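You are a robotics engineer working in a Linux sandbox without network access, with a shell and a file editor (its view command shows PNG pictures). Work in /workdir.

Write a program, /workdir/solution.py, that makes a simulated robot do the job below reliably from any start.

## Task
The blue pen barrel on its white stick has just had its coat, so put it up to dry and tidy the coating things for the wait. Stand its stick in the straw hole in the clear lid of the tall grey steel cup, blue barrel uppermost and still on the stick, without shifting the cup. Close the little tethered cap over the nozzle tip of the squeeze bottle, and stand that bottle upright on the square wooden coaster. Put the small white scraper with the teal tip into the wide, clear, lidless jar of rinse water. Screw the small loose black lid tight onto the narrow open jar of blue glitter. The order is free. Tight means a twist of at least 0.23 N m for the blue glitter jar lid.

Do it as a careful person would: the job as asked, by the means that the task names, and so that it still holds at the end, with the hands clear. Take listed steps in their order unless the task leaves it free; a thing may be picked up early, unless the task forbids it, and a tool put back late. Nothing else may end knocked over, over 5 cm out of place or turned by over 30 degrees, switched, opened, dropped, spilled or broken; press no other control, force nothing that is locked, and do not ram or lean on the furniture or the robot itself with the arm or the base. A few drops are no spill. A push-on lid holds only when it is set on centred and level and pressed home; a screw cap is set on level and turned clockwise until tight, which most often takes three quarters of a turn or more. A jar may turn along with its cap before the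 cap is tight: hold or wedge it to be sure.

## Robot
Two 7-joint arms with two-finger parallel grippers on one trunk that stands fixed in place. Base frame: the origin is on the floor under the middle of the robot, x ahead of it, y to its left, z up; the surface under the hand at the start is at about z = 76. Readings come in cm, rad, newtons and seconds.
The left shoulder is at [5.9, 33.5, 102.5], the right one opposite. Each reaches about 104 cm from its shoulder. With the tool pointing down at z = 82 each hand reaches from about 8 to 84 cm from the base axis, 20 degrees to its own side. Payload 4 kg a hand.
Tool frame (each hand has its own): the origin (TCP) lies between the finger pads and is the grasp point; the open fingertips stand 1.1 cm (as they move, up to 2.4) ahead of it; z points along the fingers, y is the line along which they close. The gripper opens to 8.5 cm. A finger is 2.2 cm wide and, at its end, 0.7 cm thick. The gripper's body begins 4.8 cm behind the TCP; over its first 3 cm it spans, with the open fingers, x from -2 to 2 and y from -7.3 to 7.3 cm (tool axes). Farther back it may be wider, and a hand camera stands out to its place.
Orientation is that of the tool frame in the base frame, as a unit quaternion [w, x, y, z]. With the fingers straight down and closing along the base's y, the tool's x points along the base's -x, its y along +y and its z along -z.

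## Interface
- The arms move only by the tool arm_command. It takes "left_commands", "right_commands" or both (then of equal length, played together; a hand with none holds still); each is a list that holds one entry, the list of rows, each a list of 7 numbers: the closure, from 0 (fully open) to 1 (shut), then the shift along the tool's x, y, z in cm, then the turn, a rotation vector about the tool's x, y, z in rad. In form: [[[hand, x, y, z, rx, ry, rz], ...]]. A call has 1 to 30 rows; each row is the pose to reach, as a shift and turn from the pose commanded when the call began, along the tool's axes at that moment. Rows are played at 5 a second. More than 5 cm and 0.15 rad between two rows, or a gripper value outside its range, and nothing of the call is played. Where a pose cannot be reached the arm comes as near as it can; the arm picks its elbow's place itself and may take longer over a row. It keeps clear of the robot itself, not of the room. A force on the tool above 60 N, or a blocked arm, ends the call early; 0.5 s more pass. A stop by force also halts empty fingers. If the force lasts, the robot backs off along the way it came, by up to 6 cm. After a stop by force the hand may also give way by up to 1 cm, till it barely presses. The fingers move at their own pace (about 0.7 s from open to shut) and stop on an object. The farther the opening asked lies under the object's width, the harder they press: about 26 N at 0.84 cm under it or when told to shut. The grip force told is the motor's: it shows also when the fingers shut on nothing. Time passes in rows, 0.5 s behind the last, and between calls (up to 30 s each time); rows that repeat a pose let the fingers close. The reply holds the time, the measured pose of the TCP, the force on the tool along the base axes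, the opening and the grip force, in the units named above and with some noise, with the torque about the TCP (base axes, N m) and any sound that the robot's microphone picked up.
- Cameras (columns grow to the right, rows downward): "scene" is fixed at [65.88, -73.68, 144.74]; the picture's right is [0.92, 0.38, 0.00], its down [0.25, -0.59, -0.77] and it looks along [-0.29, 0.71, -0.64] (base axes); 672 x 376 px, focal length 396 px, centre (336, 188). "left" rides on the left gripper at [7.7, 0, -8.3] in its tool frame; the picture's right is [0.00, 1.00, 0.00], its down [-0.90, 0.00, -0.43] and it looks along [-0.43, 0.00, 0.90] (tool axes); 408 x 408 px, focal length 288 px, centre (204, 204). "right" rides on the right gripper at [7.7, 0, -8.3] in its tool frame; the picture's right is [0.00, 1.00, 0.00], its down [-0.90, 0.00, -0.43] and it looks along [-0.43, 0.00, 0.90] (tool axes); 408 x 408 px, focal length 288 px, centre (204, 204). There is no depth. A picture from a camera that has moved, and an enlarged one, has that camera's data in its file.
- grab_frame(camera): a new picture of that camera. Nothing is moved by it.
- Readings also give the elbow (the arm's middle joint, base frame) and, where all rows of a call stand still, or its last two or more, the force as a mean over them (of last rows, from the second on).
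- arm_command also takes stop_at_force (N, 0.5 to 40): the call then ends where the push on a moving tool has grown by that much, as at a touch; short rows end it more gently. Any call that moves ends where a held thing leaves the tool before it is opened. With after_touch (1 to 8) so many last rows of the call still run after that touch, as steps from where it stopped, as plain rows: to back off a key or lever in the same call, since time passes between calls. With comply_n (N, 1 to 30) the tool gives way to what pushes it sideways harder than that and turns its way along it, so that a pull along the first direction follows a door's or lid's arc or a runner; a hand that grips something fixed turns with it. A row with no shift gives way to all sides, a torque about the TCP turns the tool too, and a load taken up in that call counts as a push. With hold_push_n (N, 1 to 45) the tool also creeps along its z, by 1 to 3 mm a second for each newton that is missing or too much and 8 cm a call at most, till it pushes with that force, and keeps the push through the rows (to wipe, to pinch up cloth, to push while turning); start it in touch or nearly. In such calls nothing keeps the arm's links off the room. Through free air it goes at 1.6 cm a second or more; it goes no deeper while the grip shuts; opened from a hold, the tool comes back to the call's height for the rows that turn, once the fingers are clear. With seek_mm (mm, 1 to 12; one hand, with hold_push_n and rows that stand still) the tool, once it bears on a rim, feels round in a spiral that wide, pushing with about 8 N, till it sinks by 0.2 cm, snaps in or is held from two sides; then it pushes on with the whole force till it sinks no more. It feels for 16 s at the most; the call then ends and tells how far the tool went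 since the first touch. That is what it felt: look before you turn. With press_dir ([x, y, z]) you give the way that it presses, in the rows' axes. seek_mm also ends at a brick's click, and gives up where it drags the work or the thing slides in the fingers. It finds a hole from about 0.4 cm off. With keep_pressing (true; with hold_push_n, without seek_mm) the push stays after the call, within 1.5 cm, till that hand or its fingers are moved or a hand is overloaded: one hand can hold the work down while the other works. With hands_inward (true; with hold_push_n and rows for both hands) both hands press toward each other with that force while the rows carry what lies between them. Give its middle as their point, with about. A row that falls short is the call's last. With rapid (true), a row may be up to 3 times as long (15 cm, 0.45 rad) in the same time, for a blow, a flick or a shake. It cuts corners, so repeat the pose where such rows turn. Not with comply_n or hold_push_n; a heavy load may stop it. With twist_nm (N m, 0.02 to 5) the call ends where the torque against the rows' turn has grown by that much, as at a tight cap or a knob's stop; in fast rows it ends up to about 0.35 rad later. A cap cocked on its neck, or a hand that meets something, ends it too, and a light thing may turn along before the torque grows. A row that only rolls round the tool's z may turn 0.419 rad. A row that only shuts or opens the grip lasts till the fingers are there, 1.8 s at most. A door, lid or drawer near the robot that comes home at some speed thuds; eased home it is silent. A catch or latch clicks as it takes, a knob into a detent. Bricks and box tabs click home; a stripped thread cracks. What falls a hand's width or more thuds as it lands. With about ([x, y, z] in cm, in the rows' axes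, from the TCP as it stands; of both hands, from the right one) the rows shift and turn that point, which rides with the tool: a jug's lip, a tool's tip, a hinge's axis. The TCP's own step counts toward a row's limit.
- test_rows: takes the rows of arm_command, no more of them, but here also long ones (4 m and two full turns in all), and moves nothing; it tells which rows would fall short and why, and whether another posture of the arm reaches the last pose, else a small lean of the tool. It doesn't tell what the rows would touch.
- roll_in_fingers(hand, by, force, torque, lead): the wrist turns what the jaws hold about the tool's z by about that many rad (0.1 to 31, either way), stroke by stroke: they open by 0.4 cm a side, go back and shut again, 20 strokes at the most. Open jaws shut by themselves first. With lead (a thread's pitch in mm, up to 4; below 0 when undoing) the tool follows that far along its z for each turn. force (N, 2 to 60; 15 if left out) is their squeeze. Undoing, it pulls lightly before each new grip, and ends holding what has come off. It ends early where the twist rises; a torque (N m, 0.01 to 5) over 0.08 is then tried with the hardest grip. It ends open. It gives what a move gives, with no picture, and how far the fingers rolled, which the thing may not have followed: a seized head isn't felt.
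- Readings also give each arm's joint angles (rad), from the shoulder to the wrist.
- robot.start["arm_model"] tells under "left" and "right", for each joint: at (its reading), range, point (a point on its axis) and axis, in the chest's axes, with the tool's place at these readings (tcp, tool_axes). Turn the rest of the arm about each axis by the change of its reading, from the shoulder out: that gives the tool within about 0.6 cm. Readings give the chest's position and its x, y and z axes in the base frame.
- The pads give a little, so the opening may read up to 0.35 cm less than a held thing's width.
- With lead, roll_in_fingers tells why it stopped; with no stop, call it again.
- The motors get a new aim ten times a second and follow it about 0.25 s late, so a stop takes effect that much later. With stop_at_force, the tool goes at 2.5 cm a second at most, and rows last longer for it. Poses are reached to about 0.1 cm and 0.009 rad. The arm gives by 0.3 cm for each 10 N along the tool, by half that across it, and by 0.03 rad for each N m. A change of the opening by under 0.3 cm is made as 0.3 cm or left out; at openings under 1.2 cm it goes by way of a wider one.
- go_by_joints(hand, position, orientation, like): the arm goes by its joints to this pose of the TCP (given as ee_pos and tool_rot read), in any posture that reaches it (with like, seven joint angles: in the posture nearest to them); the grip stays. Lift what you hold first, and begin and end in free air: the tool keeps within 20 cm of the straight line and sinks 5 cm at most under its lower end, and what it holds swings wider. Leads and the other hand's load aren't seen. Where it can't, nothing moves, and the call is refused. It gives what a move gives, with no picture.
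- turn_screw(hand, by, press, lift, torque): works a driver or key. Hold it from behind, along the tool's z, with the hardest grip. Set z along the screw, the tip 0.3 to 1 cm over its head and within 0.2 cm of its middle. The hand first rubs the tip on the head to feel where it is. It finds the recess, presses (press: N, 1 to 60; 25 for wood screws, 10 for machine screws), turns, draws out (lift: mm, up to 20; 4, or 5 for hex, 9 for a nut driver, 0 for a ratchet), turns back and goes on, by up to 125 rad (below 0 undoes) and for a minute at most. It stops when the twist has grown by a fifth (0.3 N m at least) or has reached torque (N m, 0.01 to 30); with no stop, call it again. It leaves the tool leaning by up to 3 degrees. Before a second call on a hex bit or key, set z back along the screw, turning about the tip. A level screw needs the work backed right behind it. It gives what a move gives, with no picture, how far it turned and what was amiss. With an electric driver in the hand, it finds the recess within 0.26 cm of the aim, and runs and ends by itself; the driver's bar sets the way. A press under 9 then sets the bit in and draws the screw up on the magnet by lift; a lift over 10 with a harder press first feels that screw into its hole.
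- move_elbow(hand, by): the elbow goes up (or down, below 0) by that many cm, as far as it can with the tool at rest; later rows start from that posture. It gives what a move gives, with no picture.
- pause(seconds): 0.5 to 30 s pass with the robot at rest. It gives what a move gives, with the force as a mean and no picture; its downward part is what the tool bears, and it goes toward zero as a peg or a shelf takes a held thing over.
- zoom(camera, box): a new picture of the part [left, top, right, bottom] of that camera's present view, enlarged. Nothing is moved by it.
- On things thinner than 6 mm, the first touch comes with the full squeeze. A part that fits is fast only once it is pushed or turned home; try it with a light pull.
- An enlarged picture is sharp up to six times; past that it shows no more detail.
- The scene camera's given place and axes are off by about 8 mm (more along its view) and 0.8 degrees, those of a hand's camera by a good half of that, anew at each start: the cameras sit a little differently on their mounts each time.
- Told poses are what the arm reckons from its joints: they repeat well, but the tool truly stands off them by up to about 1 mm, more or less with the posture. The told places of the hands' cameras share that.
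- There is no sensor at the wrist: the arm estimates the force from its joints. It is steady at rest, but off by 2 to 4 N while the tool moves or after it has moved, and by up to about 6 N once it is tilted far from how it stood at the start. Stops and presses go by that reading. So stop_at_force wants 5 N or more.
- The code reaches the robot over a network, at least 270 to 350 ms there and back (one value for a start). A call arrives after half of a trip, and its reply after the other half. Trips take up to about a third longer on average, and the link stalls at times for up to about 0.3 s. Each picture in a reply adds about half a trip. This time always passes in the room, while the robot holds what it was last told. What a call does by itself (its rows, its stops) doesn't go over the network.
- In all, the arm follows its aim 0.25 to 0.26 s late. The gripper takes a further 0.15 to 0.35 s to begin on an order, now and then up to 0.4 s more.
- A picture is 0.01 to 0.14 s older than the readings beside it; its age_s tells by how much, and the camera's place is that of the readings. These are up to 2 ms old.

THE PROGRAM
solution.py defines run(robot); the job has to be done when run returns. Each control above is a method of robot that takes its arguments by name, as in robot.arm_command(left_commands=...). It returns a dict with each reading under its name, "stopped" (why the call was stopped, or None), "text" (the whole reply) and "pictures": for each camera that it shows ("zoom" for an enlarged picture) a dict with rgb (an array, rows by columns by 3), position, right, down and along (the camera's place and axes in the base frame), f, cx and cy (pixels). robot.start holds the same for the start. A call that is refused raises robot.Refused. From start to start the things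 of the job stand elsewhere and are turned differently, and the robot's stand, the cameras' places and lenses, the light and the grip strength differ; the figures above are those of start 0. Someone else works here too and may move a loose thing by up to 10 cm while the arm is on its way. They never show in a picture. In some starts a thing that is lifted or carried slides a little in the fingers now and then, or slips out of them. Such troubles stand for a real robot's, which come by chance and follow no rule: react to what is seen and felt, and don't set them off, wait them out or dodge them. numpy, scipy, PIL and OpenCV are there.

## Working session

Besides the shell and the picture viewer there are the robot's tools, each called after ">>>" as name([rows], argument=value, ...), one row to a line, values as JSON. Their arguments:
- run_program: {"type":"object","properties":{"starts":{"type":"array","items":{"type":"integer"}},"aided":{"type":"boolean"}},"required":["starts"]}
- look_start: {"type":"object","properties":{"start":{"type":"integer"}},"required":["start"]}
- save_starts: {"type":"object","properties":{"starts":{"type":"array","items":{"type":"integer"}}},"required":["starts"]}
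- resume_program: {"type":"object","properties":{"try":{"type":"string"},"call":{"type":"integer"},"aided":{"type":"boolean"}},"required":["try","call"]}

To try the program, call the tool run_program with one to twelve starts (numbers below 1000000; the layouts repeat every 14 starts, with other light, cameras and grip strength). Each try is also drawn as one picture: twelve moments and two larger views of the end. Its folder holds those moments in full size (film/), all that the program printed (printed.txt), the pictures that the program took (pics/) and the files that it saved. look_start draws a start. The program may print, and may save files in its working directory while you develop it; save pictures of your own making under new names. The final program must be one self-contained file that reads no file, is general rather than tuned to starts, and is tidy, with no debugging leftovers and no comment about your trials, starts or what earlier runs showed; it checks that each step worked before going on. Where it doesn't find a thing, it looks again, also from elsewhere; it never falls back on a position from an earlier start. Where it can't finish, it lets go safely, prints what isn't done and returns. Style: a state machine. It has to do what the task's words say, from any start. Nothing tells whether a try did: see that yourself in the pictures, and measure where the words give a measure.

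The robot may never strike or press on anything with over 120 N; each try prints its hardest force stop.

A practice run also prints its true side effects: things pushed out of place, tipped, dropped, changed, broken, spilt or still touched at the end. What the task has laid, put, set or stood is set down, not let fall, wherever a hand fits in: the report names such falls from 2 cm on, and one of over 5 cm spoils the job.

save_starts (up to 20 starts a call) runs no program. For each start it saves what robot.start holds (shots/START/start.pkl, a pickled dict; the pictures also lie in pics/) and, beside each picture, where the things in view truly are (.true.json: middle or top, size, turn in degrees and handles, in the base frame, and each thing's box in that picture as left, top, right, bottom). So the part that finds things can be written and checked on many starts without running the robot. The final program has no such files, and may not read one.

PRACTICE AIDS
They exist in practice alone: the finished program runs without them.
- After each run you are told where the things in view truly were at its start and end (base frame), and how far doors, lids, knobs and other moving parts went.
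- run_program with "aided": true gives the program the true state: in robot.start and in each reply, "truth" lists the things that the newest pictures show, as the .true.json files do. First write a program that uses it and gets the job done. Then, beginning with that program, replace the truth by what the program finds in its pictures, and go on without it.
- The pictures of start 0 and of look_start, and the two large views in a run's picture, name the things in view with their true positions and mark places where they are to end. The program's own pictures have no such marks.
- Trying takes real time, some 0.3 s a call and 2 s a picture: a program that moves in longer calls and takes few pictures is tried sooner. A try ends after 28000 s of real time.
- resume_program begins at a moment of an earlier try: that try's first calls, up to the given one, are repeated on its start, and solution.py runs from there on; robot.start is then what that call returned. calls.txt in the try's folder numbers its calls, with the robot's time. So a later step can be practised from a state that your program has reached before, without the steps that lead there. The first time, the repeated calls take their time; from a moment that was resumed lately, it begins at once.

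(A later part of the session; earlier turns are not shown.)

```bash
cd /workdir && sed -n 1,400p src/e_job.py
```

```text
# ---------------------------------------------------------------- what is known of the bench

class Bench:
    """The latest sighting of each thing, and the ways to get a new one."""

    THINGS = (STAND, CUP, WATER_JAR, GLITTER_JAR, COASTER, BOTTLE, LID, SCRAPER, PEN)
    VIEWS = ((40, -6, -75, 50), (66, 3, -25, 62), (36, 10, -45, 85), (36, 42, 10, 85))

    def __init__(self, rig):
        self.rig, self.seen, self.surveys = rig, {}, 0

    def __getitem__(self, thing):
        if thing not in self.seen:
            raise Trouble(f"the {thing.name} is not to be seen")
        return self.seen[thing]

    def note(self, thing, seen):
        self.seen[thing] = seen
        self.rig.standing[thing.name] = [(*seen.place[:2], radius, seen.place[2] + height) for radius, height in thing.body]
        return seen

    def forget(self, thing):
        self.seen.pop(thing, None)
        self.rig.standing.pop(thing.name, None)

    def survey(self):
        """Look over the whole bench with both hands, each time from somewhat other places."""
        rig, pictures = self.rig, []
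        rng = np.random.default_rng(self.surveys)
        rig.standing["anything"] = [(220.0, 0.0, 200.0, ROOF)]
        try:
            for arm in rig.arms:
                arm.other.park()
                own = [] if self.surveys else [rig.first[arm.side]]
                for x, y, azimuth, dip in self.VIEWS + min(self.surveys, 1) * rng.uniform(-1, 1, (4, 4)) * (5, 7, 15, 5):
                    own += rig.look(arm, np.array([x, y * arm.sign, TABLE]), azimuth * arm.sign * DEG, dip * DEG, 48, leeway=40)
                rig.lenses[arm.side].calibrate(own)
                pictures += own
        finally:
            del rig.standing["anything"]
        self.surveys += 1
        for thing in self.THINGS:
            seen = thing.find(pictures)
            if seen and thing is BOTTLE and COASTER in self.seen and apart(seen.place, self[COASTER].place) < 5.5:
                seen = thing.find(pictures, seen.place, 2.0, TABLE + COASTER_HEIGHT)
            if seen:
                self.note(thing, seen)
            else:
                self.seen.pop(thing, None)
        if STAND in self.seen:
            rig.back_limit = self[STAND].place[0] + 5

    def pictures_of(self, arm, target, views, distance, radius=np.inf, leeway=20):
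        """Pictures of a place; a view is (degrees round from the arm's side of it, degrees of dip)."""
        straight, pictures = bearing(target - arm.shoulder), []
        for swing, dip in views:
            pictures += self.rig.look(arm, target, straight + arm.sign * swing * DEG, dip * DEG, distance, radius, leeway, pictures)
        return pictures

    def locate(self, thing, arm):
        """Look for a thing where it was; if it is gone from there, look round that place from more sides."""
        last, pictures = self[thing], []
        height = max((height for _, height in thing.body), default=0.0)
        for swing, distance in ((0, 34), (-45, 44), (45, 44)):
            pictures += self.pictures_of(arm, last.place + 0.6 * height * UP, [(swing, 72 - 1.2 * height)], distance)
            seen = pictures and thing.refind(pictures, last)
            if not seen and len(pictures) > 1:
                seen = thing.find(pictures, last.place, MOVED_AT_MOST)
            if seen:
                return self.note(thing, seen)
        raise Trouble(f"the {thing.name} is not where it was")

    def confirm(self, thing, arm):
        """From where the hand is: a new sighting of the thing, the last one if the hand hides it, or None if it is gone."""
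        last, picture = self[thing], self.rig.grab(arm)
        if picture.sees(last.place + last.shape.edges[:, :3] @ last.frame.T).mean() < 0.25:
            return last
        return thing.refind([picture], last)


class Held:
    """A thing in a hand: its pose in the tool frame, and the way back to where it was taken."""

    def __init__(self, arm, thing, seen):
        self.arm, self.thing, self.shape, self.width = arm, thing, seen.shape, arm.width
        self.place, self.frame = arm.to_tool(seen.place) * (1, 0, 1), arm.frame.T @ seen.frame
        if thing.mark:
            self.frame = turn_between(self.frame[:, 0], self.frame[:, 0] * (1, 0, 1)) @ self.frame
        self.taken_at, self.lifted_posture = arm.place, arm.posture

    @property
    def balls(self):
        return self.thing.balls(self.place, self.frame)

    def tool_pose(self, place, frame):
        """The tool's pose that gives the thing this pose."""
        tool = frame @ self.frame.T
        return place - tool @ self.place, tool

    def righted(self, axis, direction):
        """The thing's frame after the least turn that points one of its axes in a direction."""
        frame = self.arm.frame @ self.frame
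        return turn_between(frame[:, axis], direction) @ frame

    def remeasure(self, pictures):
        """See how the thing lies in the fingers now, for it may have slid or swung."""
        pads = np.array([0, 0, fingertip_reach(self.width) - 0.6])

        def posing(guesses):
            swung = Rotation.from_rotvec(guesses[:, 3:]).as_matrix()
            return self.arm.to_base(pads + swung @ (self.place - pads) + guesses[:, :3]), self.arm.frame @ swung @ self.frame

        steps = np.array([0.25, 0.15, 0.25, 0.5 * DEG, 2 * DEG, 0.5 * DEG])
        guesses = dots(np.arange(-8, 9) * 0.25, (-0.2, 0, 0.2), np.arange(-4, 5) * 0.25, 0, np.arange(-24, 25, 2) * DEG, 0)
        firm = self.shape.fit(pictures, posing, np.zeros((1, 6)), 0.25 * steps, 0.08)
        slid = self.shape.fit(pictures, posing, guesses, steps, 0.2)
        if slid.sure and slid.score > 1.3 * firm.score:
            self.place, self.frame = self.arm.to_tool(slid.place), self.arm.frame.T @ slid.frame


def pinch_pose(spot, frame, width):
    """The tool pose in which the lowest part of the fingertips, shut to this width, is at the spot."""
    corner = -PAD_HALF_WIDTH * np.clip(frame[2, 0] * 1e3, -1, 1)
    return spot - frame @ (corner, 0, fingertip_reach(width)), frame


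def raised(pose, up, back=0.0):
    """A pose moved up, and back along the fingers."""
    return pose[0] + up * UP - back * pose[1][:, 2], pose[1]


# ---------------------------------------------------------------- the chores
# A state is a method that acts, checks the outcome and returns the next state, or None when its chore is done.

class Chore:
    """One part of the job. Its states begin with `find`; `is_done` looks whether its goal holds."""

    goal = ""

    def __init__(self, bench):
        self.bench, self.rig = bench, bench.rig
        self.arm = None
        self.done, self.failures = False, 0

    def nearer_arm(self, thing):
        arm = min(self.rig.arms, key=lambda arm: apart(arm.shoulder, self.bench[thing].place))
        arm.other.park()
        return arm

    def plan_with_carry(self, thing, options, costs, opening, placings):
        """The grasp that costs least together with its best placing; `placings(arm, place, frame, **rules)` plans those."""
        seen, plans = self.bench[thing], []
        for arm in self.rig.arms:
            away = arm.other.balls(arm.other.parked_posture)
            for plan in arm.plans(options, costs, width=opening, touching=[thing.name], other=away)[:4]:
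                tool_place, tool = plan.poses[-1]
                place, frame = (seen.place - tool_place) @ tool, tool.T @ seen.frame
                onward = placings(arm, place, frame, start=plan.postures[0], load=thing.balls(place, frame), width=opening, other=away)
                if onward:
                    plan.cost += onward[0].cost
                    plans.append(plan)
        return cheapest(plans, f"take the {thing.name} to its place")

    def grasp(self, thing, plan, opening, width, squeeze=FULL_OPEN):
        """Go in by the plan and grip, looking on the way; the thing's sighting, or None if it was no longer there."""
        arm, planned = plan.arm, self.bench[thing]
        arm.jaws(opening)
        arm.begin([plan], f"reach the {thing.name}")
        seen = self.bench.confirm(thing, arm)
        if not seen:
            return None
        spin = seen.frame @ planned.frame.T
        poses = [(seen.place + spin @ (place - planned.place), spin @ frame) for place, frame in plan.poses]
        arm.way_out = poses[-2::-1]
        self.bench.note(thing, seen)
        arm.ease(*poses)
        last = self.bench.confirm(thing, arm)
        if not last or apart(last.place, seen.place) > 0.7:
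            arm.back_out()
            return None
        arm.jaws(width + 0.4, rows=3)
        arm.jaws(max(0.0, width - squeeze), rows=3)
        if abs(arm.width - width) > 0.45 or arm.reading("finger_force") < 3:
            raise Trouble(f"the fingers missed the {thing.name}")
        return seen

    def pick_up(self, thing, plan, opening, width, lift, **squeeze):
        """Grasp and lift; whether the thing was there."""
        seen = self.grasp(thing, plan, opening, width, **squeeze)
        if seen:
            self.arm = arm = plan.arm
            arm.held = Held(arm, thing, seen)
            self.bench.forget(thing)
            arm.move(arm.place + lift * UP, step=min(1.5, lift / 5))
            self.check_grip()
            arm.held.lifted_posture, arm.way_out = arm.posture, []
        return bool(seen)

    def check_grip(self):
        if not self.arm.grips:
            raise Trouble(f"the {self.arm.held.thing.name} slipped out of the fingers")

    def watch(self, target, focus, views, distance, radius):
        """The free hand measures the held thing and its target; whether the target is still there."""
        pictures = self.bench.pictures_of(self.arm.other, focus, views, distance, radius, leeway=70)
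        self.check_grip()
        seen = target.refind(pictures or [self.rig.grab(self.arm)], self.bench[target])
        if seen:
            self.bench.note(target, seen)
            self.arm.held.remeasure(pictures if len(pictures) > 1 else pictures + [self.rig.grab(self.arm)])
        else:
            self.bench.locate(target, self.arm.other)
        return bool(seen)


class RinseScraper(Chore):
    goal = "put the scraper into the jar of rinse water"

    def find(self):
        self.bench.locate(SCRAPER, self.nearer_arm(SCRAPER))
        return self.pick

    def pick(self):
        scraper = self.bench[SCRAPER]
        spot = at_height(scraper.point(-4.5, 0, 0), TABLE + 0.17)
        ways = [(pitch, flipped) for pitch in (55, 66, 77, 88, 99) for flipped in (False, True)]
        poses = [pinch_pose(spot, tool_frame(scraper.azimuth, pitch * DEG, flipped), 2.2) for pitch, flipped in ways]
        plan = self.plan_with_carry(SCRAPER, [[raised(pose, 9), pose] for pose in poses],
                                    [0.03 * abs(pitch - 68) + 1.0 * flipped for pitch, flipped in ways], 4.4, self.placings)
        plan.arm.other.park()
        return self.carry if self.pick_up(SCRAPER, plan, 4.4, 2.15, lift=9) else self.find

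    def placings(self, arm, place, frame, **rules):
        """Plans that hold the scraper, teal tip down, over the jar and then in it."""
        middle = self.bench[WATER_JAR].point(0, 0, 5.8)
        ways = [(azimuth, lean) for azimuth in circle(20) for lean in (-12, 0, 12)]
        tools = [turn(UP, azimuth) @ turn((0, 1, 0), (90 + lean) * DEG) @ frame.T for azimuth, lean in ways]
        poses = [(middle - tool @ place, tool) for tool in tools]
        return arm.plans([[raised(pose, 12), pose] for pose in poses], [0.01 * abs(lean + 12) for _, lean in ways],
                         touching=[WATER_JAR.name], **rules)

    def carry(self):
        self.arm.other.park()
        held = self.arm.held
        self.arm.begin(self.placings(self.arm, held.place, held.frame), "reach the water jar")
        self.check_grip()
        return self.aim

    def aim(self):
        there = self.watch(WATER_JAR, self.bench[WATER_JAR].point(0, 0, 11), [(0, 35)], 36, 13)
        return self.sink if there else self.carry

    def sink(self):
        arm, jar = self.arm, self.bench[WATER_JAR]
        frame = arm.frame @ arm.held.frame
        if frame[2, 0] > -np.cos(16 * DEG):
            frame = arm.held.righted(0, -UP)
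        pose = arm.held.tool_pose(jar.point(0, 0, 5.8), frame)
        arm.way_out = [raised(pose, 11)]
        arm.ease(raised(pose, 11), raised(pose, 1.4))
        arm.lower(pose[0][2] - 0.6)
        arm.let_go(1.2)
        arm.way_out = [raised((arm.place, arm.frame), 2, back=2), raised(pose, 10, back=4)]
        arm.back_out()
        return self.check

    def check(self):
        if not self.is_done(self.arm):
            raise Trouble("the scraper does not show in the jar")

    def is_done(self, arm):
        jar = self.bench[WATER_JAR]
        inside = np.vstack([jar.place + ring(radius, z, 16)[:, :3] for radius in (0.8, 1.8, 2.7) for z in (1.0, 2.0, 3.0)])
        for view in ((0, 80), (-50, 45), (50, 45)):
            for picture in self.bench.pictures_of(arm, jar.point(0, 0, 4), [view], 30, 9):
                teal = picture.layer("teal", 0.2 * picture.scale(jar.place))
                if picture.sample(teal, picture.project(inside)).max() > 0.15:
                    return True
        return False


class CloseGlitterJar(Chore):
    goal = "screw the black lid tight onto the glitter jar"

    TWIST = 0.35
    LEAST_TURN = 3.6
    SEATED = TABLE + JAR_HEIGHT - 0.68
    HALF_STROKE = 32 * DEG
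    LID_WIDTH, OPENING = 4.7, 6.4

    def __init__(self, bench):
        super().__init__(bench)
        self.holder, self.shift, self.rolls = None, np.zeros(3), ()
        self.turned, self.unscrewed = 0.0, False

    def find(self):
        if self.bench.locate(GLITTER_JAR, self.nearer_arm(GLITTER_JAR)).shape is OPEN_JAR:
            self.bench.locate(LID, self.nearer_arm(LID))
        return self.hold

    def lid_grasps(self, arm, holder_posture):
        poses = [pinch_pose(self.bench[LID].point(0, 0, 0.17), tool_frame(azimuth, 90 * DEG), self.LID_WIDTH) for azimuth in circle(15)]
        return arm.plans([[raised(pose, JAR_HEIGHT + 5), pose] for pose in poses], width=self.OPENING, touching=[LID.name],
                         other=arm.other.balls(holder_posture, width=4.0))

    def turnings(self, arm, holder_posture, start=None):
        """Plans that come down on the jar with room for the strokes of the wrist; the two hands may come close."""
        top = at_height(self.bench[GLITTER_JAR].place, self.SEATED + fingertip_reach(self.LID_WIDTH))
        options = [[(top + up * UP, tool_frame(azimuth + share * self.HALF_STROKE, 90 * DEG))
                    for up, share in ((6, 1), (0, 1), (0, 0), (0, -1))] for azimuth in circle(10)]
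        middles, radii, behind = arm.other.balls(holder_posture, width=4.0)
        return arm.plans(options, start=start, width=self.OPENING, margin=1.0, touching=[GLITTER_JAR.name],
                         other=(middles, radii - 0.8, behind))

    def shifts(self, distance):
        """The moves of the jar by this distance that give it the most room."""
        jar = self.bench[GLITTER_JAR]
        shifts = np.unique(distance * heading(circle(30)), axis=0)
        x, y, radius, top = np.array([body[1:] for body in self.rig.obstacles(self.rig.left) if body[0] != GLITTER_JAR.name]).T
        paths = jar.place + np.linspace(0.25 * shifts, shifts, 4)
        gaps = np.hypot(paths[..., :1] - x, paths[..., 1:2] - y) - radius
        room = (gaps[-1] - 0.3 * np.minimum(top - TABLE, 18)).min(1)
        free = (gaps.min((0, 2)) > 2.3) & (np.abs(paths[-1, :, 0] - OPEN_STRIP_X) <= max(8, abs(jar.place[0] - OPEN_STRIP_X)))
        return [shifts[i] for i in np.argsort(-room) if free[i] or not distance][:3]

    def holding_cost(self, grip, shift):
        """What the other hand's work costs while the jar is held by this grip and shifted so; inf if it can't be done."""
        jar, arm = self.bench[GLITTER_JAR], grip.arm
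        self.bench.note(GLITTER_JAR, replace(jar, place=jar.place + shift))
        place, frame = grip.poses[-1]
        steps = [arm.plans([[(place + shift, frame)]], start=grip.postures[-1], tries=1, width=4.0, touching=[GLITTER_JAR.name],
                           other=arm.other.balls(arm.other.parked_posture))]
        for planner in [self.turnings] + [self.lid_grasps] * (jar.shape is OPEN_JAR):
            steps.append(steps[-1] and planner(arm.other, steps[0][0].postures[0]))
        self.bench.note(GLITTER_JAR, jar)
        return grip.cost + sum(plans[0].cost if plans else np.inf for plans in steps)

    def hold(self):
        """One hand grips the jar low down from the side and, if the other has no room there, draws it into the open."""
        jar = self.bench[GLITTER_JAR]
        ways = [(azimuth, *way) for azimuth in circle(10)
                for way in ((17, False, 4.0), (21, False, 3.7), (26, False, 3.2), (36, True, 3.5), (42, True, 2.8))]
        poses = [raised((jar.point(0, 0, z), tool_frame(azimuth, pitch * DEG, flipped)), 0, back=1.0) for azimuth, pitch, flipped, z in ways]
        grips = [grip for arm in self.rig.arms for grip in arm.plans(
            [[raised(pose, 10, back=2), pose] for pose in poses], [0.03 * way[1] for way in ways], width=5.6,
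            touching=[GLITTER_JAR.name], other=arm.other.balls(arm.other.parked_posture))[:10]]
        for distance in (0, 4, 8):
            cost, grip, self.shift = min(((self.holding_cost(grip, shift), grip, shift) for shift in self.shifts(distance) for grip in grips),
                                         key=lambda choice: choice[0], default=(np.inf, None, None))
            if np.isfinite(cost):
                break
        else:
            raise Trouble("no way to hold the glitter jar")
        grip.arm.other.park()
        seen = self.grasp(GLITTER_JAR, grip, 5.6, 4.0)
        if not seen:
            return self.find
        self.holder, self.arm = grip.arm, grip.arm.other
        seen.place = self.holder.to_base(self.holder.to_tool((seen.place + jar.place) / 2) * (1, 0, 1))
        self.slide_jar(self.shift)
        return self.pick if seen.shape is OPEN_JAR else self.carry

    def slide_jar(self, shift):
        if shift.any():
            jar, place, frame = self.bench[GLITTER_JAR], self.holder.place, self.holder.frame
            self.holder.way_out = [raised((place + shift, frame), 10, back=2)]
            self.holder.ease((place + 0.3 * UP, frame), (place + shift + 0.3 * UP, frame), (place + shift, frame), step=0.3)
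            self.bench.note(GLITTER_JAR, replace(jar, place=jar.place + shift))

    def pick(self):
        arm, holding = self.arm, self.holder.posture
        plans = self.lid_grasps(arm, holding)[:8]
        for plan in plans:
            plan.cost += min((onward.cost for onward in self.turnings(arm, holding, plan.postures[0])), default=99)
        if self.pick_up(LID, cheapest(plans, "take the lid"), self.OPENING, self.LID_WIDTH, JAR_HEIGHT + 5):
            return self.carry
        self.bench.locate(LID, arm)
        return self.pick

    def carry(self):
        arm = self.arm
        poses = arm.begin(self.turnings(arm, self.holder.posture), "turn the lid").poses
        arm.way_out, self.rolls = poses[:1], (poses[1][1], poses[-1][1])
        return self.seat if arm.held else self.tighten

    def seat(self):
        arm, jar = self.arm, self.bench[GLITTER_JAR]
        self.check_grip()
        arm.ease(arm.held.tool_pose(jar.point(0, 0, JAR_HEIGHT + 1.3), arm.held.righted(2, UP)))
        arm.held.remeasure([self.rig.grab(arm), self.rig.grab(self.holder)])
        pose = arm.held.tool_pose(at_height(jar.place, self.SEATED), arm.held.righted(2, UP))
        arm.ease(raised(pose, 1.4))
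        arm.lower(pose[0][2] - 0.6, step=0.1)
        if arm.place[2] > pose[0][2] + 0.3:
            arm.play([[arm.closure, 0, 0, 0, 0, 0, 0]] * 5, hold_push_n=8, seek_mm=7)
        self.check_grip()
        if arm.place[2] > pose[0][2] + 0.4:
            return self.seat
        jar.place = at_height(arm.to_base(arm.held.place), TABLE)
        arm.held, self.turned = None, 0.0
```

```bash
cd /workdir && sed -n 401,740p src/e_job.py; cat dev/trace.py dev/full.py
```

```text
        return self.tighten

    def stroke(self, start, end, **options):
        """Take a new grip on the lid at one roll of the wrist and turn to the other; whether the turn was stopped."""
        arm = self.arm
        arm.jaws(self.OPENING, rows=2)
        arm.ease((at_height(self.bench[GLITTER_JAR].place, self.SEATED + fingertip_reach(self.LID_WIDTH)), start))
        arm.jaws(0.0, rows=4)
        if abs(arm.width - self.LID_WIDTH) > 0.4:
            raise Trouble("the fingers missed the lid on the jar")
        reply = arm.follow([(arm.place - 0.05 * UP, end)], swing=0.1, **options)
        self.turned += wrap(bearing(start[:, 0]) - bearing(arm.frame[:, 0]))
        return bool(reply["stopped"])

    def tighten(self):
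        """Tight is when the twist stops two strokes running."""
        stops = 0
        for _ in range(12):
            stops = stops + 1 if self.stroke(*self.rolls, twist_nm=self.TWIST) else 0
            if stops == 2:
                return self.release if self.turned > self.LEAST_TURN or self.unscrewed else self.unscrew
        raise Trouble("the lid does not get tight")

    def unscrew(self):
        """A lid that binds early is cocked; turned back and let go, it settles level."""
        self.unscrewed = True
        for _ in range(int(self.turned / (2 * self.HALF_STROKE)) + 2):
            self.stroke(*self.rolls[::-1])
        self.turned = 0.0
        return self.tighten

    def release(self):
        self.arm.let_go(self.OPENING - self.arm.width)
        self.arm.back_out()
        self.arm.park()
        self.slide_jar(-self.shift)
        self.holder.let_go(1.8)
        self.holder.back_out()
        return self.check

    def check(self):
        if not self.is_done(self.holder):
            raise Trouble("the lid does not show on the jar")

    def is_done(self, arm):
        jar = self.bench[GLITTER_JAR]
        seen = GLITTER_JAR.find(self.bench.pictures_of(arm, jar.point(0, 0, 4), [(0, 50)], 30, 10, leeway=50), jar.place, 1.5)
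        return bool(seen) and self.bench.note(GLITTER_JAR, seen).shape is LIDDED_JAR


class CapBottle(Chore):
    goal = "close the tip cap of the squeeze bottle"

    # Where the flank of the shut fingers meets the strap on its way up and over: (distance from the axis, height).
    SWEEP = ((4.6, 16.5), (3.76, 17.85), (3.3, 18.6), (2.73, 19.15), (2.05, 19.35), (1.2, 19.35))

    def __init__(self, bench):
        super().__init__(bench)
        self.cap, self.sweeps = None, 0

    def find(self):
        self.arm = self.nearer_arm(BOTTLE)
        self.bench.locate(BOTTLE, self.arm)
        return self.check

    def check(self):
        if self.is_done(self.arm):
            return None
        return self.sweep if self.cap else self.find

    def is_done(self, arm):
        bottle = self.bench[BOTTLE]
        pictures = self.bench.pictures_of(arm, bottle.point(0, 0, 18), [(-35, 35), (0, 70), (30, 35)], 24, 4.8)
        nozzle = NOZZLE.find(pictures, bottle.place, 1.0, bottle.place[2]) if len(pictures) > 1 else None
        self.cap = nozzle and find_tip_cap(pictures, nozzle)
        if self.cap:
            bottle.place = nozzle.place
        return bool(self.cap) and self.cap.frame[2, 2] > np.cos(7 * DEG)

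    def sweep(self):
        bottle = self.bench[BOTTLE]
        outward = bearing(self.cap.frame[:, 1]) - 90 * DEG
        stations = np.array(self.SWEEP)
        stations[-1, 0] -= 0.15 * min(self.sweeps, 2)
        spots = [bottle.place + distance * heading(outward) + height * UP for distance, height in stations]
        options, costs = [], []
        for skew, roll, side in dots((0, -15, 15, -30, 30, -45, 45), (0, -25, 25, -50, 50, -70, 70), (1, -1)):
            frame = tool_frame(outward + skew * DEG, 90 * DEG, flipped=side > 0) @ turn((1, 0, 0), roll * DEG)
            flank = frame @ (side * PAD_HALF_WIDTH, 0, fingertip_reach(0) - 1.2)
            poses = [(spot - flank, frame) for spot in spots]
            options.append([raised(poses[0], 8), *poses])
            costs.append(0.03 * abs(skew) + 0.012 * abs(roll) + 0.5 * (side < 0))
        plan = cheapest([plan for arm in self.rig.arms for plan in arm.plans(
            options, costs, width=0.0, touching=[BOTTLE.name], other=arm.other.balls(arm.other.parked_posture))[:1]], "reach the tip cap")
        self.arm = arm = plan.arm
        arm.other.park()
        arm.jaws(0.0)
        arm.begin([plan], "reach the tip cap")
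        seen = self.bench.confirm(BOTTLE, arm)
        if not seen or apart(seen.place, bottle.place) > 0.6:
            return self.find
        arm.way_out = [plan.poses[0]]
        arm.ease(plan.poses[1])
        arm.ease(*plan.poses[2:], step=0.2)
        self.sweeps += 1
        clear = (arm.place + 1.5 * heading(outward), arm.frame)
        arm.way_out = [clear, raised(clear, 7)]
        arm.back_out()
        arm.jaws(FULL_OPEN)
        return self.check


class ShelveBottle(Chore):
    goal = "stand the squeeze bottle on the coaster"

    LIFT = 2.4

    def find(self):
        arm = self.nearer_arm(BOTTLE)
        if self.is_done(arm):
            return None
        self.bench.locate(BOTTLE, arm)
        return self.pick

    def pick(self):
        bottle = self.bench[BOTTLE]
        poses = [raised((bottle.point(0, 0, 11), tool_frame(azimuth, pitch * DEG)), 0, back=0.2)
                 for azimuth in circle(15) for pitch in (18, 26)]
        options = [[(place - 9 * heading(bearing(frame[:, 2])) + 4 * UP, frame), (place, frame)] for place, frame in poses]
        plan = self.plan_with_carry(BOTTLE, options, 0.0, FULL_OPEN, self.placings)
        plan.arm.other.park()
        return self.carry if self.pick_up(BOTTLE, plan, FULL_OPEN, 6.05, self.LIFT, squeeze=0.7) else self.find

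    def placings(self, arm, place, frame, **rules):
        """Plans that carry the bottle, upright and low, from where the hand has it onto the coaster."""
        start, tool = (arm.to_base(place), arm.frame) if arm.held else (self.bench[BOTTLE].place, frame.T)
        goal = self.bench[COASTER].place
        swings = np.array([0, -20, 20, -40, 40]) * DEG
        options = [[(at_height(start + share * (goal - start), TABLE + self.LIFT) - turn(UP, share * swing) @ tool @ place,
                     turn(UP, share * swing) @ tool) for share in np.linspace(0, 1, 4)] for swing in swings]
        return arm.plans([poses + [raised(poses[-1], 0, back=8)] for poses in options], 0.5 * np.abs(swings), touching=[BOTTLE.name], **rules)

    def carry(self):
        arm = self.arm
        arm.other.park()
        poses = cheapest(self.placings(arm, arm.held.place, arm.held.frame), "reach the coaster").poses
        arm.way_out.insert(0, (arm.place, arm.frame))
        arm.ease(*poses[1:-1])
        self.check_grip()
        return self.aim

    def aim(self):
        there = self.watch(COASTER, self.bench[COASTER].point(0, 0, 8), [(0, 35)], 38, 15)
        return self.set_down if there else self.carry

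    def set_down(self):
        arm = self.arm
        foot = self.bench[COASTER].point(0, 0, COASTER_HEIGHT)
        pose = arm.held.tool_pose(foot, arm.held.righted(2, UP))
        arm.ease((at_height(pose[0], max(arm.place[2], pose[0][2] + 0.8)), pose[1]))
        if not arm.lower(pose[0][2] - 1.0, step=0.12):
            raise Trouble("the bottle found no coaster under it")
        self.bench.note(BOTTLE, Sighting(arm.held.shape, foot, np.eye(3), 1.0))
        arm.let_go(FULL_OPEN - arm.width)
        arm.way_out = [raised((arm.place, arm.frame), 1, back=9)]
        arm.back_out()
        return self.check

    def check(self):
        if not self.is_done(self.arm.other):
            raise Trouble("the bottle does not show on the coaster")

    def is_done(self, arm):
        last = self.bench[COASTER]
        pictures = self.bench.pictures_of(arm, last.point(0, 0, 7), [(0, 45)], 38)
        coaster = COASTER.refind(pictures, last)
        coaster = self.bench.note(COASTER, coaster) if coaster else self.bench.locate(COASTER, arm)
        if apart(self.bench[BOTTLE].place, coaster.place) > 3:
            return False
        bottle = BOTTLE.find(pictures, coaster.place, 4.0, TABLE + COASTER_HEIGHT)
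        return bool(bottle) and apart(self.bench.note(BOTTLE, bottle).place, coaster.place) < 1.8


class StandPen(Chore):
    goal = "stand the pen's stick in the straw hole of the cup"

    DEPTH = 9.3

    def find(self):
        self.bench.locate(PEN, self.nearer_arm(PEN))
        return self.pick

    def pick(self):
        """Only the bare stick is gripped, well short of the wet barrel."""
        pen = self.bench[PEN]
        frames = [tool_frame(pen.azimuth + np.pi, 80 * DEG, flipped) for flipped in (True, False)]
        poses = [pinch_pose(at_height(pen.point(PAD_HALF_WIDTH, 0, 0), TABLE + 0.22), frame, 0.7) for frame in frames]
        plan = self.plan_with_carry(PEN, [[raised(pose, 13), pose] for pose in poses], (0.0, 1.5), 3.0, self.placings)
        plan.arm.other.park()
        return self.carry if self.pick_up(PEN, plan, 3.0, 0.65, lift=13) else self.find

    def placings(self, arm, place, frame, **rules):
        """Plans that hold the stick upright over the hole, then in it, and then draw the hand back."""
        grip = self.bench[CUP].point(0, 0, HOLE_HEIGHT - self.DEPTH + STICK_GRIP)
        tools = [turn(UP, azimuth) @ turn((0, 1, 0), -90 * DEG) @ frame.T for azimuth in circle(10)]
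        poses = [(grip - tool @ place, tool) for tool in tools]
        return arm.plans([[raised(pose, self.DEPTH + 5), pose, raised(pose, 1, back=5)] for pose in poses], touching=[CUP.name], **rules)

    def carry(self):
        self.arm.other.park()
        held = self.arm.held
        self.arm.begin(self.placings(self.arm, held.place, held.frame), "reach the cup")
        self.check_grip()
        return self.aim

    def aim(self):
        there = self.watch(CUP, self.bench[CUP].point(0, 0, HOLE_HEIGHT + 9), [(-35, 25), (35, 25)], 32, 14)
        return self.insert if there else self.carry

    def insert(self):
        arm, cup = self.arm, self.bench[CUP]
        pose = arm.held.tool_pose(cup.point(0, 0, HOLE_HEIGHT + STICK_GRIP), arm.held.righted(0, UP))
        arm.way_out = [raised(pose, 5)]
        arm.ease(raised(pose, 4), raised(pose, 1.5))
        arm.lower(max(pose[0][2] - self.DEPTH - 0.6, cup.place[2] + 19.6), step=0.3)
        self.check_grip()
        if arm.place[2] > pose[0][2] - 0.7 * self.DEPTH:
            arm.back_out()
            return self.aim
        arm.let_go(0.8)
        arm.jaws(5.5, rows=4)
        arm.way_out = [raised((arm.place, arm.frame), 1, back=7)]
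        arm.back_out()
        return self.check

    def check(self):
        self.keep_clear()
        if not self.is_done(self.arm.other):
            raise Trouble("the pen does not show upright in the cup")

    def keep_clear(self):
        self.rig.standing[PEN.name] = [(*self.bench[CUP].place[:2], 2.5, TABLE + 39)]

    def is_done(self, arm):
        hole = self.bench[CUP].point(0, 0, HOLE_HEIGHT)

        def posing(guesses):
            frames = Rotation.from_rotvec(guesses * (1, 1, 0)).as_matrix() @ turn((0, 1, 0), -90 * DEG)
            return hole + frames[:, :, 0] * guesses[:, 2:], frames

        leans = np.arange(-20, 21, 2) * DEG
        guesses = dots(leans, leans, STICK_GRIP - self.DEPTH + np.arange(-2, 5) * 0.5)
        pictures = self.bench.pictures_of(arm, hole + 9 * UP, [(20, 25)], 34, 15)
        return bool(pictures) and PEN.shapes[0].fit(pictures, posing, guesses, (2 * DEG, 2 * DEG, 0.5), 0.3).sure


# ---------------------------------------------------------------- the job

class Job:
    """The state machine: survey, then the states of each chore in turn, and `recover` after any trouble."""

    TRIES = 5
    VISITS = 5

    def __init__(self, robot):
        self.rig = Rig(robot)
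        self.bench = Bench(self.rig)
        self.chores = [kind(self.bench) for kind in (RinseScraper, CloseGlitterJar, CapBottle, ShelveBottle, StandPen)]
        self.chore, self.visits = self.chores[0], Counter()

    def run(self):
        state = self.survey
        while state != self.report:
            try:
                self.visits[state] += 1
                if self.visits[state] > self.VISITS:
                    raise Trouble(f"no headway in state '{state.__name__}'")
                state = state() or self.chore_done
            except (Trouble, self.rig.robot.Refused) as trouble:
                print(f"Trouble in '{state.__name__}' ({self.chore.goal}): {trouble}")
                self.chore.failures += 1
                state = self.recover if self.visits[self.recover] < 3 else self.report
        self.report()

    def survey(self):
        self.bench.survey()
        return self.choose

    def choose(self):
        waiting = [chore for chore in self.chores if not chore.done and chore.failures < self.TRIES]
        if not waiting:
            return self.stand_clear
        self.chore = min(waiting, key=lambda chore: chore.failures // 2)
        self.visits.clear()
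        return self.chore.find

    def chore_done(self):
        self.chore.done = True
        return self.choose

    def recover(self):
        """Put back what is held, open the hands and draw them out, the upper one first; then look anew."""
        for arm in sorted(self.rig.arms, key=lambda arm: -arm.place[2]):
            if arm.grips:
                self.put_back(arm)
            elif arm.way_out and arm.width > 0.3:
                arm.let_go(2.2)
            arm.held = None
            arm.back_out()
            arm.park()
        return self.survey

    def put_back(self, arm):
        arm.back_out()
        if apart(arm.place, arm.held.taken_at) > 1 and not arm.fly(arm.held.lifted_posture):
            raise Trouble(f"no way to take the {arm.held.thing.name} back")
        arm.lower(arm.held.taken_at[2] - 0.1, step=0.4)
        arm.let_go(2.2)
        arm.way_out = [raised((arm.place, arm.frame), 2, back=9)]

    def stand_clear(self):
        for arm in self.rig.arms:
            arm.park()
        return self.report

    def report(self):
        for chore in self.chores:
            print(f"{'Done' if chore.done else 'NOT DONE'}: {chore.goal}")


def run(robot):
    Job(robot).run()
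# ---- development tracing (not part of the final program)
import pickle, time
np.set_printoptions(precision=2, suppress=True, linewidth=220)
TRUTH={}; PICS=[]; NCALL=[0]; TAG=['']; WATCH=[]; _LOG=open('trace.txt','w')
def log(*a): print(*a,file=_LOG,flush=True)
def _short(t):
    return f"{t['name'][-9:]}:{t.get('centre')}"+(f" now={t['now']}" if 'now' in t else '')+(f" y{t['yaw']} t{t.get('tilt')}" if 'yaw' in t else '')
_call=Rig.call
def _traced(self, control, **kw):
    NCALL[0]+=1
    try: r=_call(self, control, **kw)
    except self.robot.Refused as e:
        log(f'[{NCALL[0]}] {control} REFUSED',e); raise
    for t in r.get('truth',[]): TRUTH[t['name']]=dict(t,n=NCALL[0])
    seen=[_short(t) for t in r.get('truth',[]) if t['name'] in WATCH]
    if 'left_ee_pos' in r:
        sides=[kw['hand']] if 'hand' in kw else [s for s in ('left','right') if f'{s}_commands' in kw] or ['left','right']
        extra=[l for l in r['text'].split('\n') if not l.startswith(('left_','right_','chest','clock','left joints','right joints'))]
        opts={k:v for k,v in kw.items() if k not in('left_commands','right_commands','hand','position','orientation','like')}
        for s in sides:
            a=getattr(self,s)
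            log(f"[{NCALL[0]} t={r['clock']}] {control[:3]} {s[0]} p={a.place} F={a.reading('wrist_force')} T={a.reading('ft_torque')} w={a.width} gf={a.reading('finger_force')}"
                  +(f" dq={np.abs(a.posture-kw['like']).max():.2f}" if 'like' in kw else ''),opts or '',[e.split('; the commanded')[0] for e in extra] or '',*seen)
    else: log(f"[{NCALL[0]}] {control} {kw.get('camera','')} #{len(PICS)}",*seen)
    return r
Rig.call=_traced
_pic=Rig.picture
def _kept(self,data,camera):
    p=_pic(self,data,camera); p.index=len(PICS)
    PICS.append(dict(data={k:(v if k!='rgb' else cv2.imencode('.png',np.ascontiguousarray(v,np.uint8))[1]) for k,v in data.items()},camera=camera,balls=p.robot_balls,n=NCALL[0],tag=TAG[0],truth=dict(TRUTH),
        hands={a.side:(a.place,a.frame,a.width) for a in self.arms},held={a.side:(a.held.thing.name,a.held.place,a.held.frame) for a in self.arms if a.held}))
    return p
Rig.picture=_kept
def dump(rig):
    pickle.dump(dict(pics=PICS,mounts={k:l.mount for k,l in rig.lenses.items()},truth=TRUTH),open('dump.pkl','wb'))
def truth_start(robot):
    for t in robot.start.get('truth',[]): TRUTH[t['name']]=dict(t,n=0)
def T(name,key='centre'): return np.array(TRUTH[name][key],float)

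# ---- dev wrapper for the full job
import traceback
NAMES={'water jar':'rinse water jar','glitter jar':'blue glitter jar','bottle':'squeeze bottle','nozzle':'squeeze bottle','black lid':'blue glitter jar lid','coaster':'wooden coaster'}
def true_pose(name,t=None):
    t=t or TRUTH
    c=lambda n:np.array(t[n]['centre'],float)
    try:
        if name=='scraper':
            a=t['silicone scraper']['yaw']*DEG; return c('silicone scraper')-.5*heading(a+np.pi/2),a+3*DEG
        if name=='pen':
            a=(t['pen stick']['yaw']-90)*DEG; return c('pen stick')+(STICK_GRIP-9.5)*heading(a),a
        if name=='cup': return c('clear cup lid')-[0,.4,0],None
        if name=='coaster': return c('wooden coaster'),t['wooden coaster']['yaw']*DEG
        return c(NAMES[name]),None
    except KeyError: return None,None
SHAPE_NAME={id(s):(t.name,i) for t in (*Bench.THINGS,NOZZLE) for i,s in enumerate(t.shapes)}; SHAPE_NAME[id(TIP_CAP)]=('tipcap',0)
_fit=Shape.fit
def _fit_logged(self,pictures,posing,guesses,steps,blur):
    t0=time.process_time(); s=_fit(self,pictures,posing,guesses,steps,blur)
    name,i=SHAPE_NAME.get(id(self),('?',0)); p,a=true_pose(name)
    err='' if p is None else f' err={(s.place-p)[:2]}'+('' if a is None else f' da={wrap(s.azimuth-a)/DEG:.0f}')
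    if name=='tipcap': err=f' open={np.arccos(s.frame[2,2])/DEG:.0f} true={TRUTH.get("bottle tip cap",{}).get("now")}'
    log(f"   fit {name}{i} pics={[q.index for q in pictures] if len(pictures)<5 else len(pictures)} {s.score:.2f}{'' if s.sure else ' UNSURE'} at {s.place}{err} {time.process_time()-t0:.1f}s")
    return s
Shape.fit=_fit_logged
def _wrap_state(cls,name):
    f=getattr(cls,name)
    def g(self,*a,**k):
        TAG[0]=f'{cls.__name__}.{name}'; log(f'== {TAG[0]} cpu={time.process_time():.0f}')
        try: return f(self,*a,**k)
        except Trouble as e: log('!! TROUBLE',e); raise
    g.__name__=name; setattr(cls,name,g)
import inspect
for _c in (*Chore.__subclasses__(),Job):
    for _n,_f in list(vars(_c).items()):
        if inspect.isfunction(_f) and not _n.startswith('_') and _f.__code__.co_argcount==1 and _n not in('lift','run'): _wrap_state(_c,_n)
_moved={}
_call2=Rig.call
def _watch_moves(self,control,**kw):
    r=_call2(self,control,**kw)
    for t in r.get('truth',[]):
        if 'centre' in t and 'scrap ' not in t['name']+' ' and t['name'] in MOVERS:
            key=(*t['centre'],t.get('tilt',0)/5,t.get('now',0)/5)
            if t['name'] in _moved and np.abs(np.subtract(key,_moved[t['name']])).max()>0.25: log('   ~~',_short(t))
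            if t['name'] not in _moved or np.abs(np.subtract(key,_moved[t['name']])).max()>0.25: _moved[t['name']]=key
    return r
MOVERS={*NAMES.values(),'silicone scraper','pen stick','clear cup lid','bottle tip cap'}
Rig.call=_watch_moves
def run(robot):
    truth_start(robot)
    for t in TRUTH.values():
        if t['name'] in MOVERS: _moved[t['name']]=(*t['centre'],t.get('tilt',0)/5,t.get('now',0)/5); log('   ..',_short(t))
    job=Job(robot)
    try: job.run()
    except Exception: log(traceback.format_exc()); raise
    finally:
        log('END clock',job.rig.readings['clock'],'cpu',time.process_time()); print('clock',job.rig.readings['clock'],'calls',NCALL[0],'pics',len(PICS))
        dump(job.rig)
```

```bash
cd /workdir && cat dev/mock.py dev/mockfull.py tools/sub.py tools/tq.sh tools/pics.py dev/data.py dev/t_near.py
```

```text
"""Kinematic stand-in for planning tests: no physics, blank pictures."""
import pickle, numpy as np, sys
sys.path.insert(0,'/workdir/dev')
from lib0 import Chain, Rot
class Mock:
    class Refused(Exception): pass
    def __init__(s,n):
        import json
        s.start=pickle.load(open(f'/workdir/shots/{n}/start.pkl','rb'))
        import glob,os
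        tr={t['name']:t for f in glob.glob(f'/workdir/shots/{n}/pics/*.true.json') for t in json.load(open(f))['things']}
        if os.path.exists(f'/workdir/runs/006_start{n}/dump.pkl'): tr.update(pickle.load(open(f'/workdir/runs/006_start{n}/dump.pkl','rb'))['truth'])
        tr.setdefault('blue glitter jar lid',dict(name='blue glitter jar lid',centre=[44,20,76.6]))
        s.start['truth']=list(tr.values())
        s.ch={k:Chain(s.start['arm_model'][k],np.array(s.start['chest position'])) for k in('left','right')}
        s.q={k:np.array(s.start[f'{k}_joint angles']) for k in s.ch}; s.w={k:8.5 for k in s.ch}; s.t=0; s.npic=0
    def reply(s,**kw):
        r=dict(stopped=None,text='clock',clock=round(s.t,1),pictures={}); r['chest position']=s.start['chest position']
        for k in s.ch:
            p,R,_,_=s.ch[k].fk(s.q[k])
            r.update({f'{k}_ee_pos':p[0],f'{k}_tool_rot':Rot.from_matrix(R[0]).as_quat(scalar_first=True),f'{k}_joint angles':s.q[k].copy(),f'{k}_gripper_width':s.w[k],
                      f'{k}_wrist_force':[0,0,0],f'{k}_mean force':[0,0,0],f'{k}_ft_torque':[0,0,0],f'{k}_finger_force':0})
        r.update(kw); return r
    def go_by_joints(s,hand,position,orientation,like):
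        s.t+=1+np.abs(s.q[hand]-like).max()/0.35; s.q[hand]=np.array(like); return s.reply()
    def roll_in_fingers(s,**kw): return s.reply()
    def pause(s,seconds): s.t+=seconds; return s.reply()
    def test_rows(s,**kw): return dict(stopped=None,text='ok')
    def arm_command(s,**kw):
        for k in s.ch:
            if f'{k}_commands' in kw:
                rows=np.array(kw[f'{k}_commands'][0]); assert len(rows)<=30
                d=np.diff(np.vstack([np.zeros(7),rows]),axis=0)
                assert np.linalg.norm(d[:,1:4],axis=1).max()<=5 and np.linalg.norm(d[:,4:],axis=1).max()<=.419
                p,R,_,_=s.ch[k].fk(s.q[k])
                for r in rows:
                    q,ok=s.ch[k].ik(p[0]+R[0]@r[1:4],R[0]@Rot.from_rotvec(r[4:]).as_matrix(),s.q[k],margin=0); s.q[k]=q[0]; s.w[k]=8.5*(1-r[0])
                s.t+=1+.2*len(rows)
        return s.reply()
    def pic(s,camera):
        s.npic+=1
        if camera=='scene': return s.start['pictures']['scene']
        p,R,_,_=s.ch[camera].fk(s.q[camera]); p,R=p[0],R[0]
        return dict(position=p+R@[7.7,0,-8.33],right=R@[0,1,0],down=R@[-.9023,0,-.4312],along=R@[-.4312,0,.9023],f=287.8,cx=204,cy=204,rgb=np.zeros((408,408,3),np.uint8))
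    def grab_frame(s,camera): return dict(stopped=None,text='',pictures={camera:s.pic(camera)})
    def zoom(s,camera,box): return dict(stopped=None,text='',pictures={'zoom':s.pic(camera)})
if __name__=='__main__':
    import runpy,os
    os.chdir('/tmp'); m=runpy.run_path('/workdir/solution.py')
    for n in sys.argv[1:]: m['run'](Mock(int(n)))
"""Run the full job on the kinematic mock with truth-based finders."""
import sys,os,glob,time
sys.path.insert(0,'/workdir/dev')
from mock import Mock
os.chdir('/tmp')
src='\n'.join(open(f).read() for f in sorted(glob.glob('/workdir/src/*.py'))+['/workdir/dev/trace.py','/workdir/dev/full.py'])
open('/tmp/_full.py','w').write(src)
import types
M=types.ModuleType('sol'); sys.modules['sol']=M; exec(compile(src,'/tmp/_full.py','exec'),M.__dict__)
import numpy as np
class Sim(Mock):
    def reply(s,**kw):
        r=super().reply(**kw)
        for k in s.ch:
            if s.obj[k] and s.w[k]<s.obj[k]: r[f'{k}_gripper_width']=s.obj[k]; r[f'{k}_finger_force']=30
        return r
    def arm_command(s,**kw):
        r=super().arm_command(**kw)
        if 'twist_nm' in kw:
            s.strokes=getattr(s,'strokes',0)+1; s.lidded=True
            if s.strokes>4: r['stopped']='twist'
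        return r
def go(n,edit=None):
    sim=Sim(n); sim.obj={'left':0,'right':0}; sim.lidded=False; sim.capped=False
    if edit: edit({t['name']:t for t in sim.start['truth']})
    def find(self,pictures,near=None,within=0,floor=M.TABLE):
        if self is M.STAND: return M.Sighting(self.shapes[0],np.array([86.4,-14.7,76]),np.eye(3),1)
        p,a=M.true_pose(self.name)
        if self is M.BOTTLE and floor>M.TABLE: p=near
        return M.Sighting(self.shapes[int(self is M.GLITTER_JAR and sim.lidded)],M.at_height(p,floor+self.lift),M.turn(M.UP,a or 0),1)
    M.Thing.find=find; M.Thing.refind=lambda self,pictures,last,**k:last
    def cap(pictures,b):
        ax=M.TRUTH['bottle tip cap']['axis']
        return M.Sighting(M.TIP_CAP,b.place,M.turn(M.UP,M.bearing(ax)-np.pi/2)@M.turn((0,1,0),0 if sim.capped else 1.2),1)
    M.find_tip_cap=cap
    M.Held.remeasure=lambda *a,**k:True
    M.Lens.calibrate=lambda *a:None
    M.RinseScraper.is_done=M.StandPen.is_done=lambda self,arm:self.arm is not None
    if not hasattr(M,'_g'): M._g=M.Chore.grasp; M._l=M.Arm.let_go; M._s=M.CapBottle.sweep; M._lo=M.Arm.lower
    def grasp(self,thing,plan,opening,width,*a,**k): sim.obj[plan.arm.side]=width; return M._g(self,thing,plan,opening,width,*a,**k)
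    def let_go(self,by): M._l(self,by); sim.obj[self.side]=0
    def sweep(self): sim.obj={'left':0,'right':0}; r=M._s(self); sim.capped=True; return r
    def lower(self,z,**k): M._lo(self,z+.6,**k); return True
    M.Chore.grasp=grasp; M.Arm.let_go=let_go; M.CapBottle.sweep=sweep; M.Arm.lower=lower
    M.dump=lambda rig:None; M.PICS.clear(); M.NCALL[0]=0
    t=time.process_time(); print('--- start',n); M.run(sim); print('cpu',round(time.process_time()-t))
if __name__=='__main__':
    for n in sys.argv[1:]: go(int(n))
def sub(path,a,b,n=1):
    path='/workdir/'+path
    s=open(path).read(); assert s.count(a)==n,(path,a,s.count(a)); open(path,'w').write(s.replace(a,b))
def between(path,a,b,new):
    """replace from the start of a up to (not including) b"""
    path='/workdir/'+path
    s=open(path).read(); assert s.count(a)==1,(path,a,s.count(a)); i=s.index(a); j=s.index(b,i+1) if b else len(s); open(path,'w').write(s[:i]+new+s[j:])
#!/bin/bash
# like tr.sh but with torque z
f=/workdir/runs/$1/trace.txt
sed -n "/${2:-.}/,/${3:-^END}/p" $f | grep -v '^\[.*\(grab_frame\|zoom\)' | grep -v 'Job.cho' | sed -e 's/  */ /g' -e 's/\[ /[/g' -e 's/ \]/]/g' -e 's/ T=\[[^]]* \([^] ]*\)\]/ Tz=\1/' -e "s/{'stop_at_force': \([0-9.]*\)}/s\1/" -e 's/the force on the tool changed by as much as was asked/FORCE/' -e 's/ cpu=[0-9]*//' -e 's/ [0-9.]*s$//' -e "s/{'twist_nm': \([0-9.]*\)}/TW/" -e 's/ t=[0-9.]*//' -e 's/ arm / /' | cut -c1-170
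"""pics.py folder out cols scale idx..."""
import sys,pickle,cv2,numpy as np
d=pickle.load(open(f'/workdir/runs/{sys.argv[1]}/dump.pkl','rb'))
cols=int(sys.argv[3]); sc=float(sys.argv[4]); ims=[]
for i in sys.argv[5:]:
    p=d['pics'][int(i)]; im=cv2.imdecode(p['data']['rgb'],cv2.IMREAD_COLOR)[:,:,::-1]
    im=cv2.resize(im,(int(408*sc),int(408*sc)),interpolation=cv2.INTER_AREA if sc*408<im.shape[0] else cv2.INTER_CUBIC)
    cv2.putText(im,f"{i} {p['tag']}",(4,14),0,.45,(0,255,255),1); ims.append(im)
while len(ims)%cols: ims.append(0*ims[0])
cv2.imwrite('/workdir/view/'+sys.argv[2],np.vstack([np.hstack(ims[i:i+cols]) for i in range(0,len(ims),cols)]))
"""Load dumps with the classes of src/."""
import glob, pickle, sys, cv2, numpy as np
sys.path.insert(0,'/workdir/tools')
from mont import mont
np.set_printoptions(precision=2, suppress=True, linewidth=200)
_src='\n'.join(open(f).read() for f in sorted(glob.glob('/workdir/src/[a-d]*_*.py')))
open('/tmp/_all.py','w').write(_src)
exec(compile(_src,'/tmp/_all.py','exec'),globals())
def load(folder):
    d=pickle.load(open(f'/workdir/runs/{folder}/dump.pkl','rb'))
    out=[]; L={}
    for p in d['pics']:
        data=dict(p['data']); data['rgb']=cv2.imdecode(data['rgb'],cv2.IMREAD_COLOR)
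        c=p['camera']
        if c not in L: L[c]=Lens(c,data['rgb']); L[c].mount=d['mounts'][c]
        q=Picture(data,L[c],p['balls']); q.camera=c; q.tag=p['tag']; q.truth=p['truth']; q.n=p['n']; q.hands=p['hands']; q.held=p.get('held')
        out.append(q)
    return out,d
def bgr(p): return p.rgb[:,:,::-1].copy()
import util
def grid(p,o,ex,ey,xr,yr,s,step=1,lab=1):
    q=dict(position=p.place,right=p.axes[:,0],down=p.axes[:,1],along=p.axes[:,2],f=p.f,cx=p.centre[0]+.5,cy=p.centre[1]+.5,rgb=p.rgb)
    return util.gridview(q,o,ex,ey,xr,yr,s,step,lab)
def load_cal(folder,cal):
    P,d=load(folder); m=load(cal)[1]['mounts']
    for p in P: p.remount(m[p.camera])
    return P,d
def true_pose(name,t):
    c=lambda n:np.array(t[n]['centre'],float)
    if name=='scraper':
        a=t['silicone scraper']['yaw']*DEG; return c('silicone scraper')-.5*heading(a+np.pi/2),a+3*DEG
    if name=='pen':
        a=(t['pen stick']['yaw']-90)*DEG; return c('pen stick')+(STICK_GRIP-9.5)*heading(a),a
    if name=='cup': return c('clear cup lid')-[0,.4,0],None
    if name=='coaster': return c('wooden coaster'),t['wooden coaster']['yaw']*DEG
    return c({'water jar':'rinse water jar','glitter jar':'blue glitter jar','bottle':'squeeze bottle','black lid':'blue glitter jar lid'}[name]),None
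import sys; sys.path.insert(0,'/workdir/dev')
from data import *
for f in sys.argv[1:]:
    P,d=load(f)
    for i,p in enumerate(P):
        if p.tag=='CloseGlitterJar.seat' and P[i-1].tag!=p.tag:
            H=p.hands; lid=max(H,key=lambda k:H[k][0][2]); hol=min(H,key=lambda k:H[k][0][2])
            pl,Rl,_=H[lid]; ph,Rh,wh=H[hol]; out=[]
            for roll,w in ((0,4.7),(0,6.4),(-32,6.4),(-64,6.4)):
                a=hand_balls(w); b=hand_balls(wh); A=a[:,:3]@(turn(UP,roll*DEG)@Rl).T+at_height(pl,85); B=b[:,:3]@Rh.T+ph
                D=np.linalg.norm(A[:,None]-B,axis=2)-a[:,3:]-b[:,3]; k=np.unravel_index(D.argmin(),D.shape); out.append(f'{D.min():.1f}{tuple(map(int,k))}')
            print(f,i,hol,'az',round(bearing(Rh[:,2])/DEG),'pitch',round(np.arcsin(-Rh[2,2])/DEG),'flip',Rh[2,0]<0,'rel',round(wrap(bearing(Rl[:,0])-bearing(Rh[:,2]))/DEG),*out)
```

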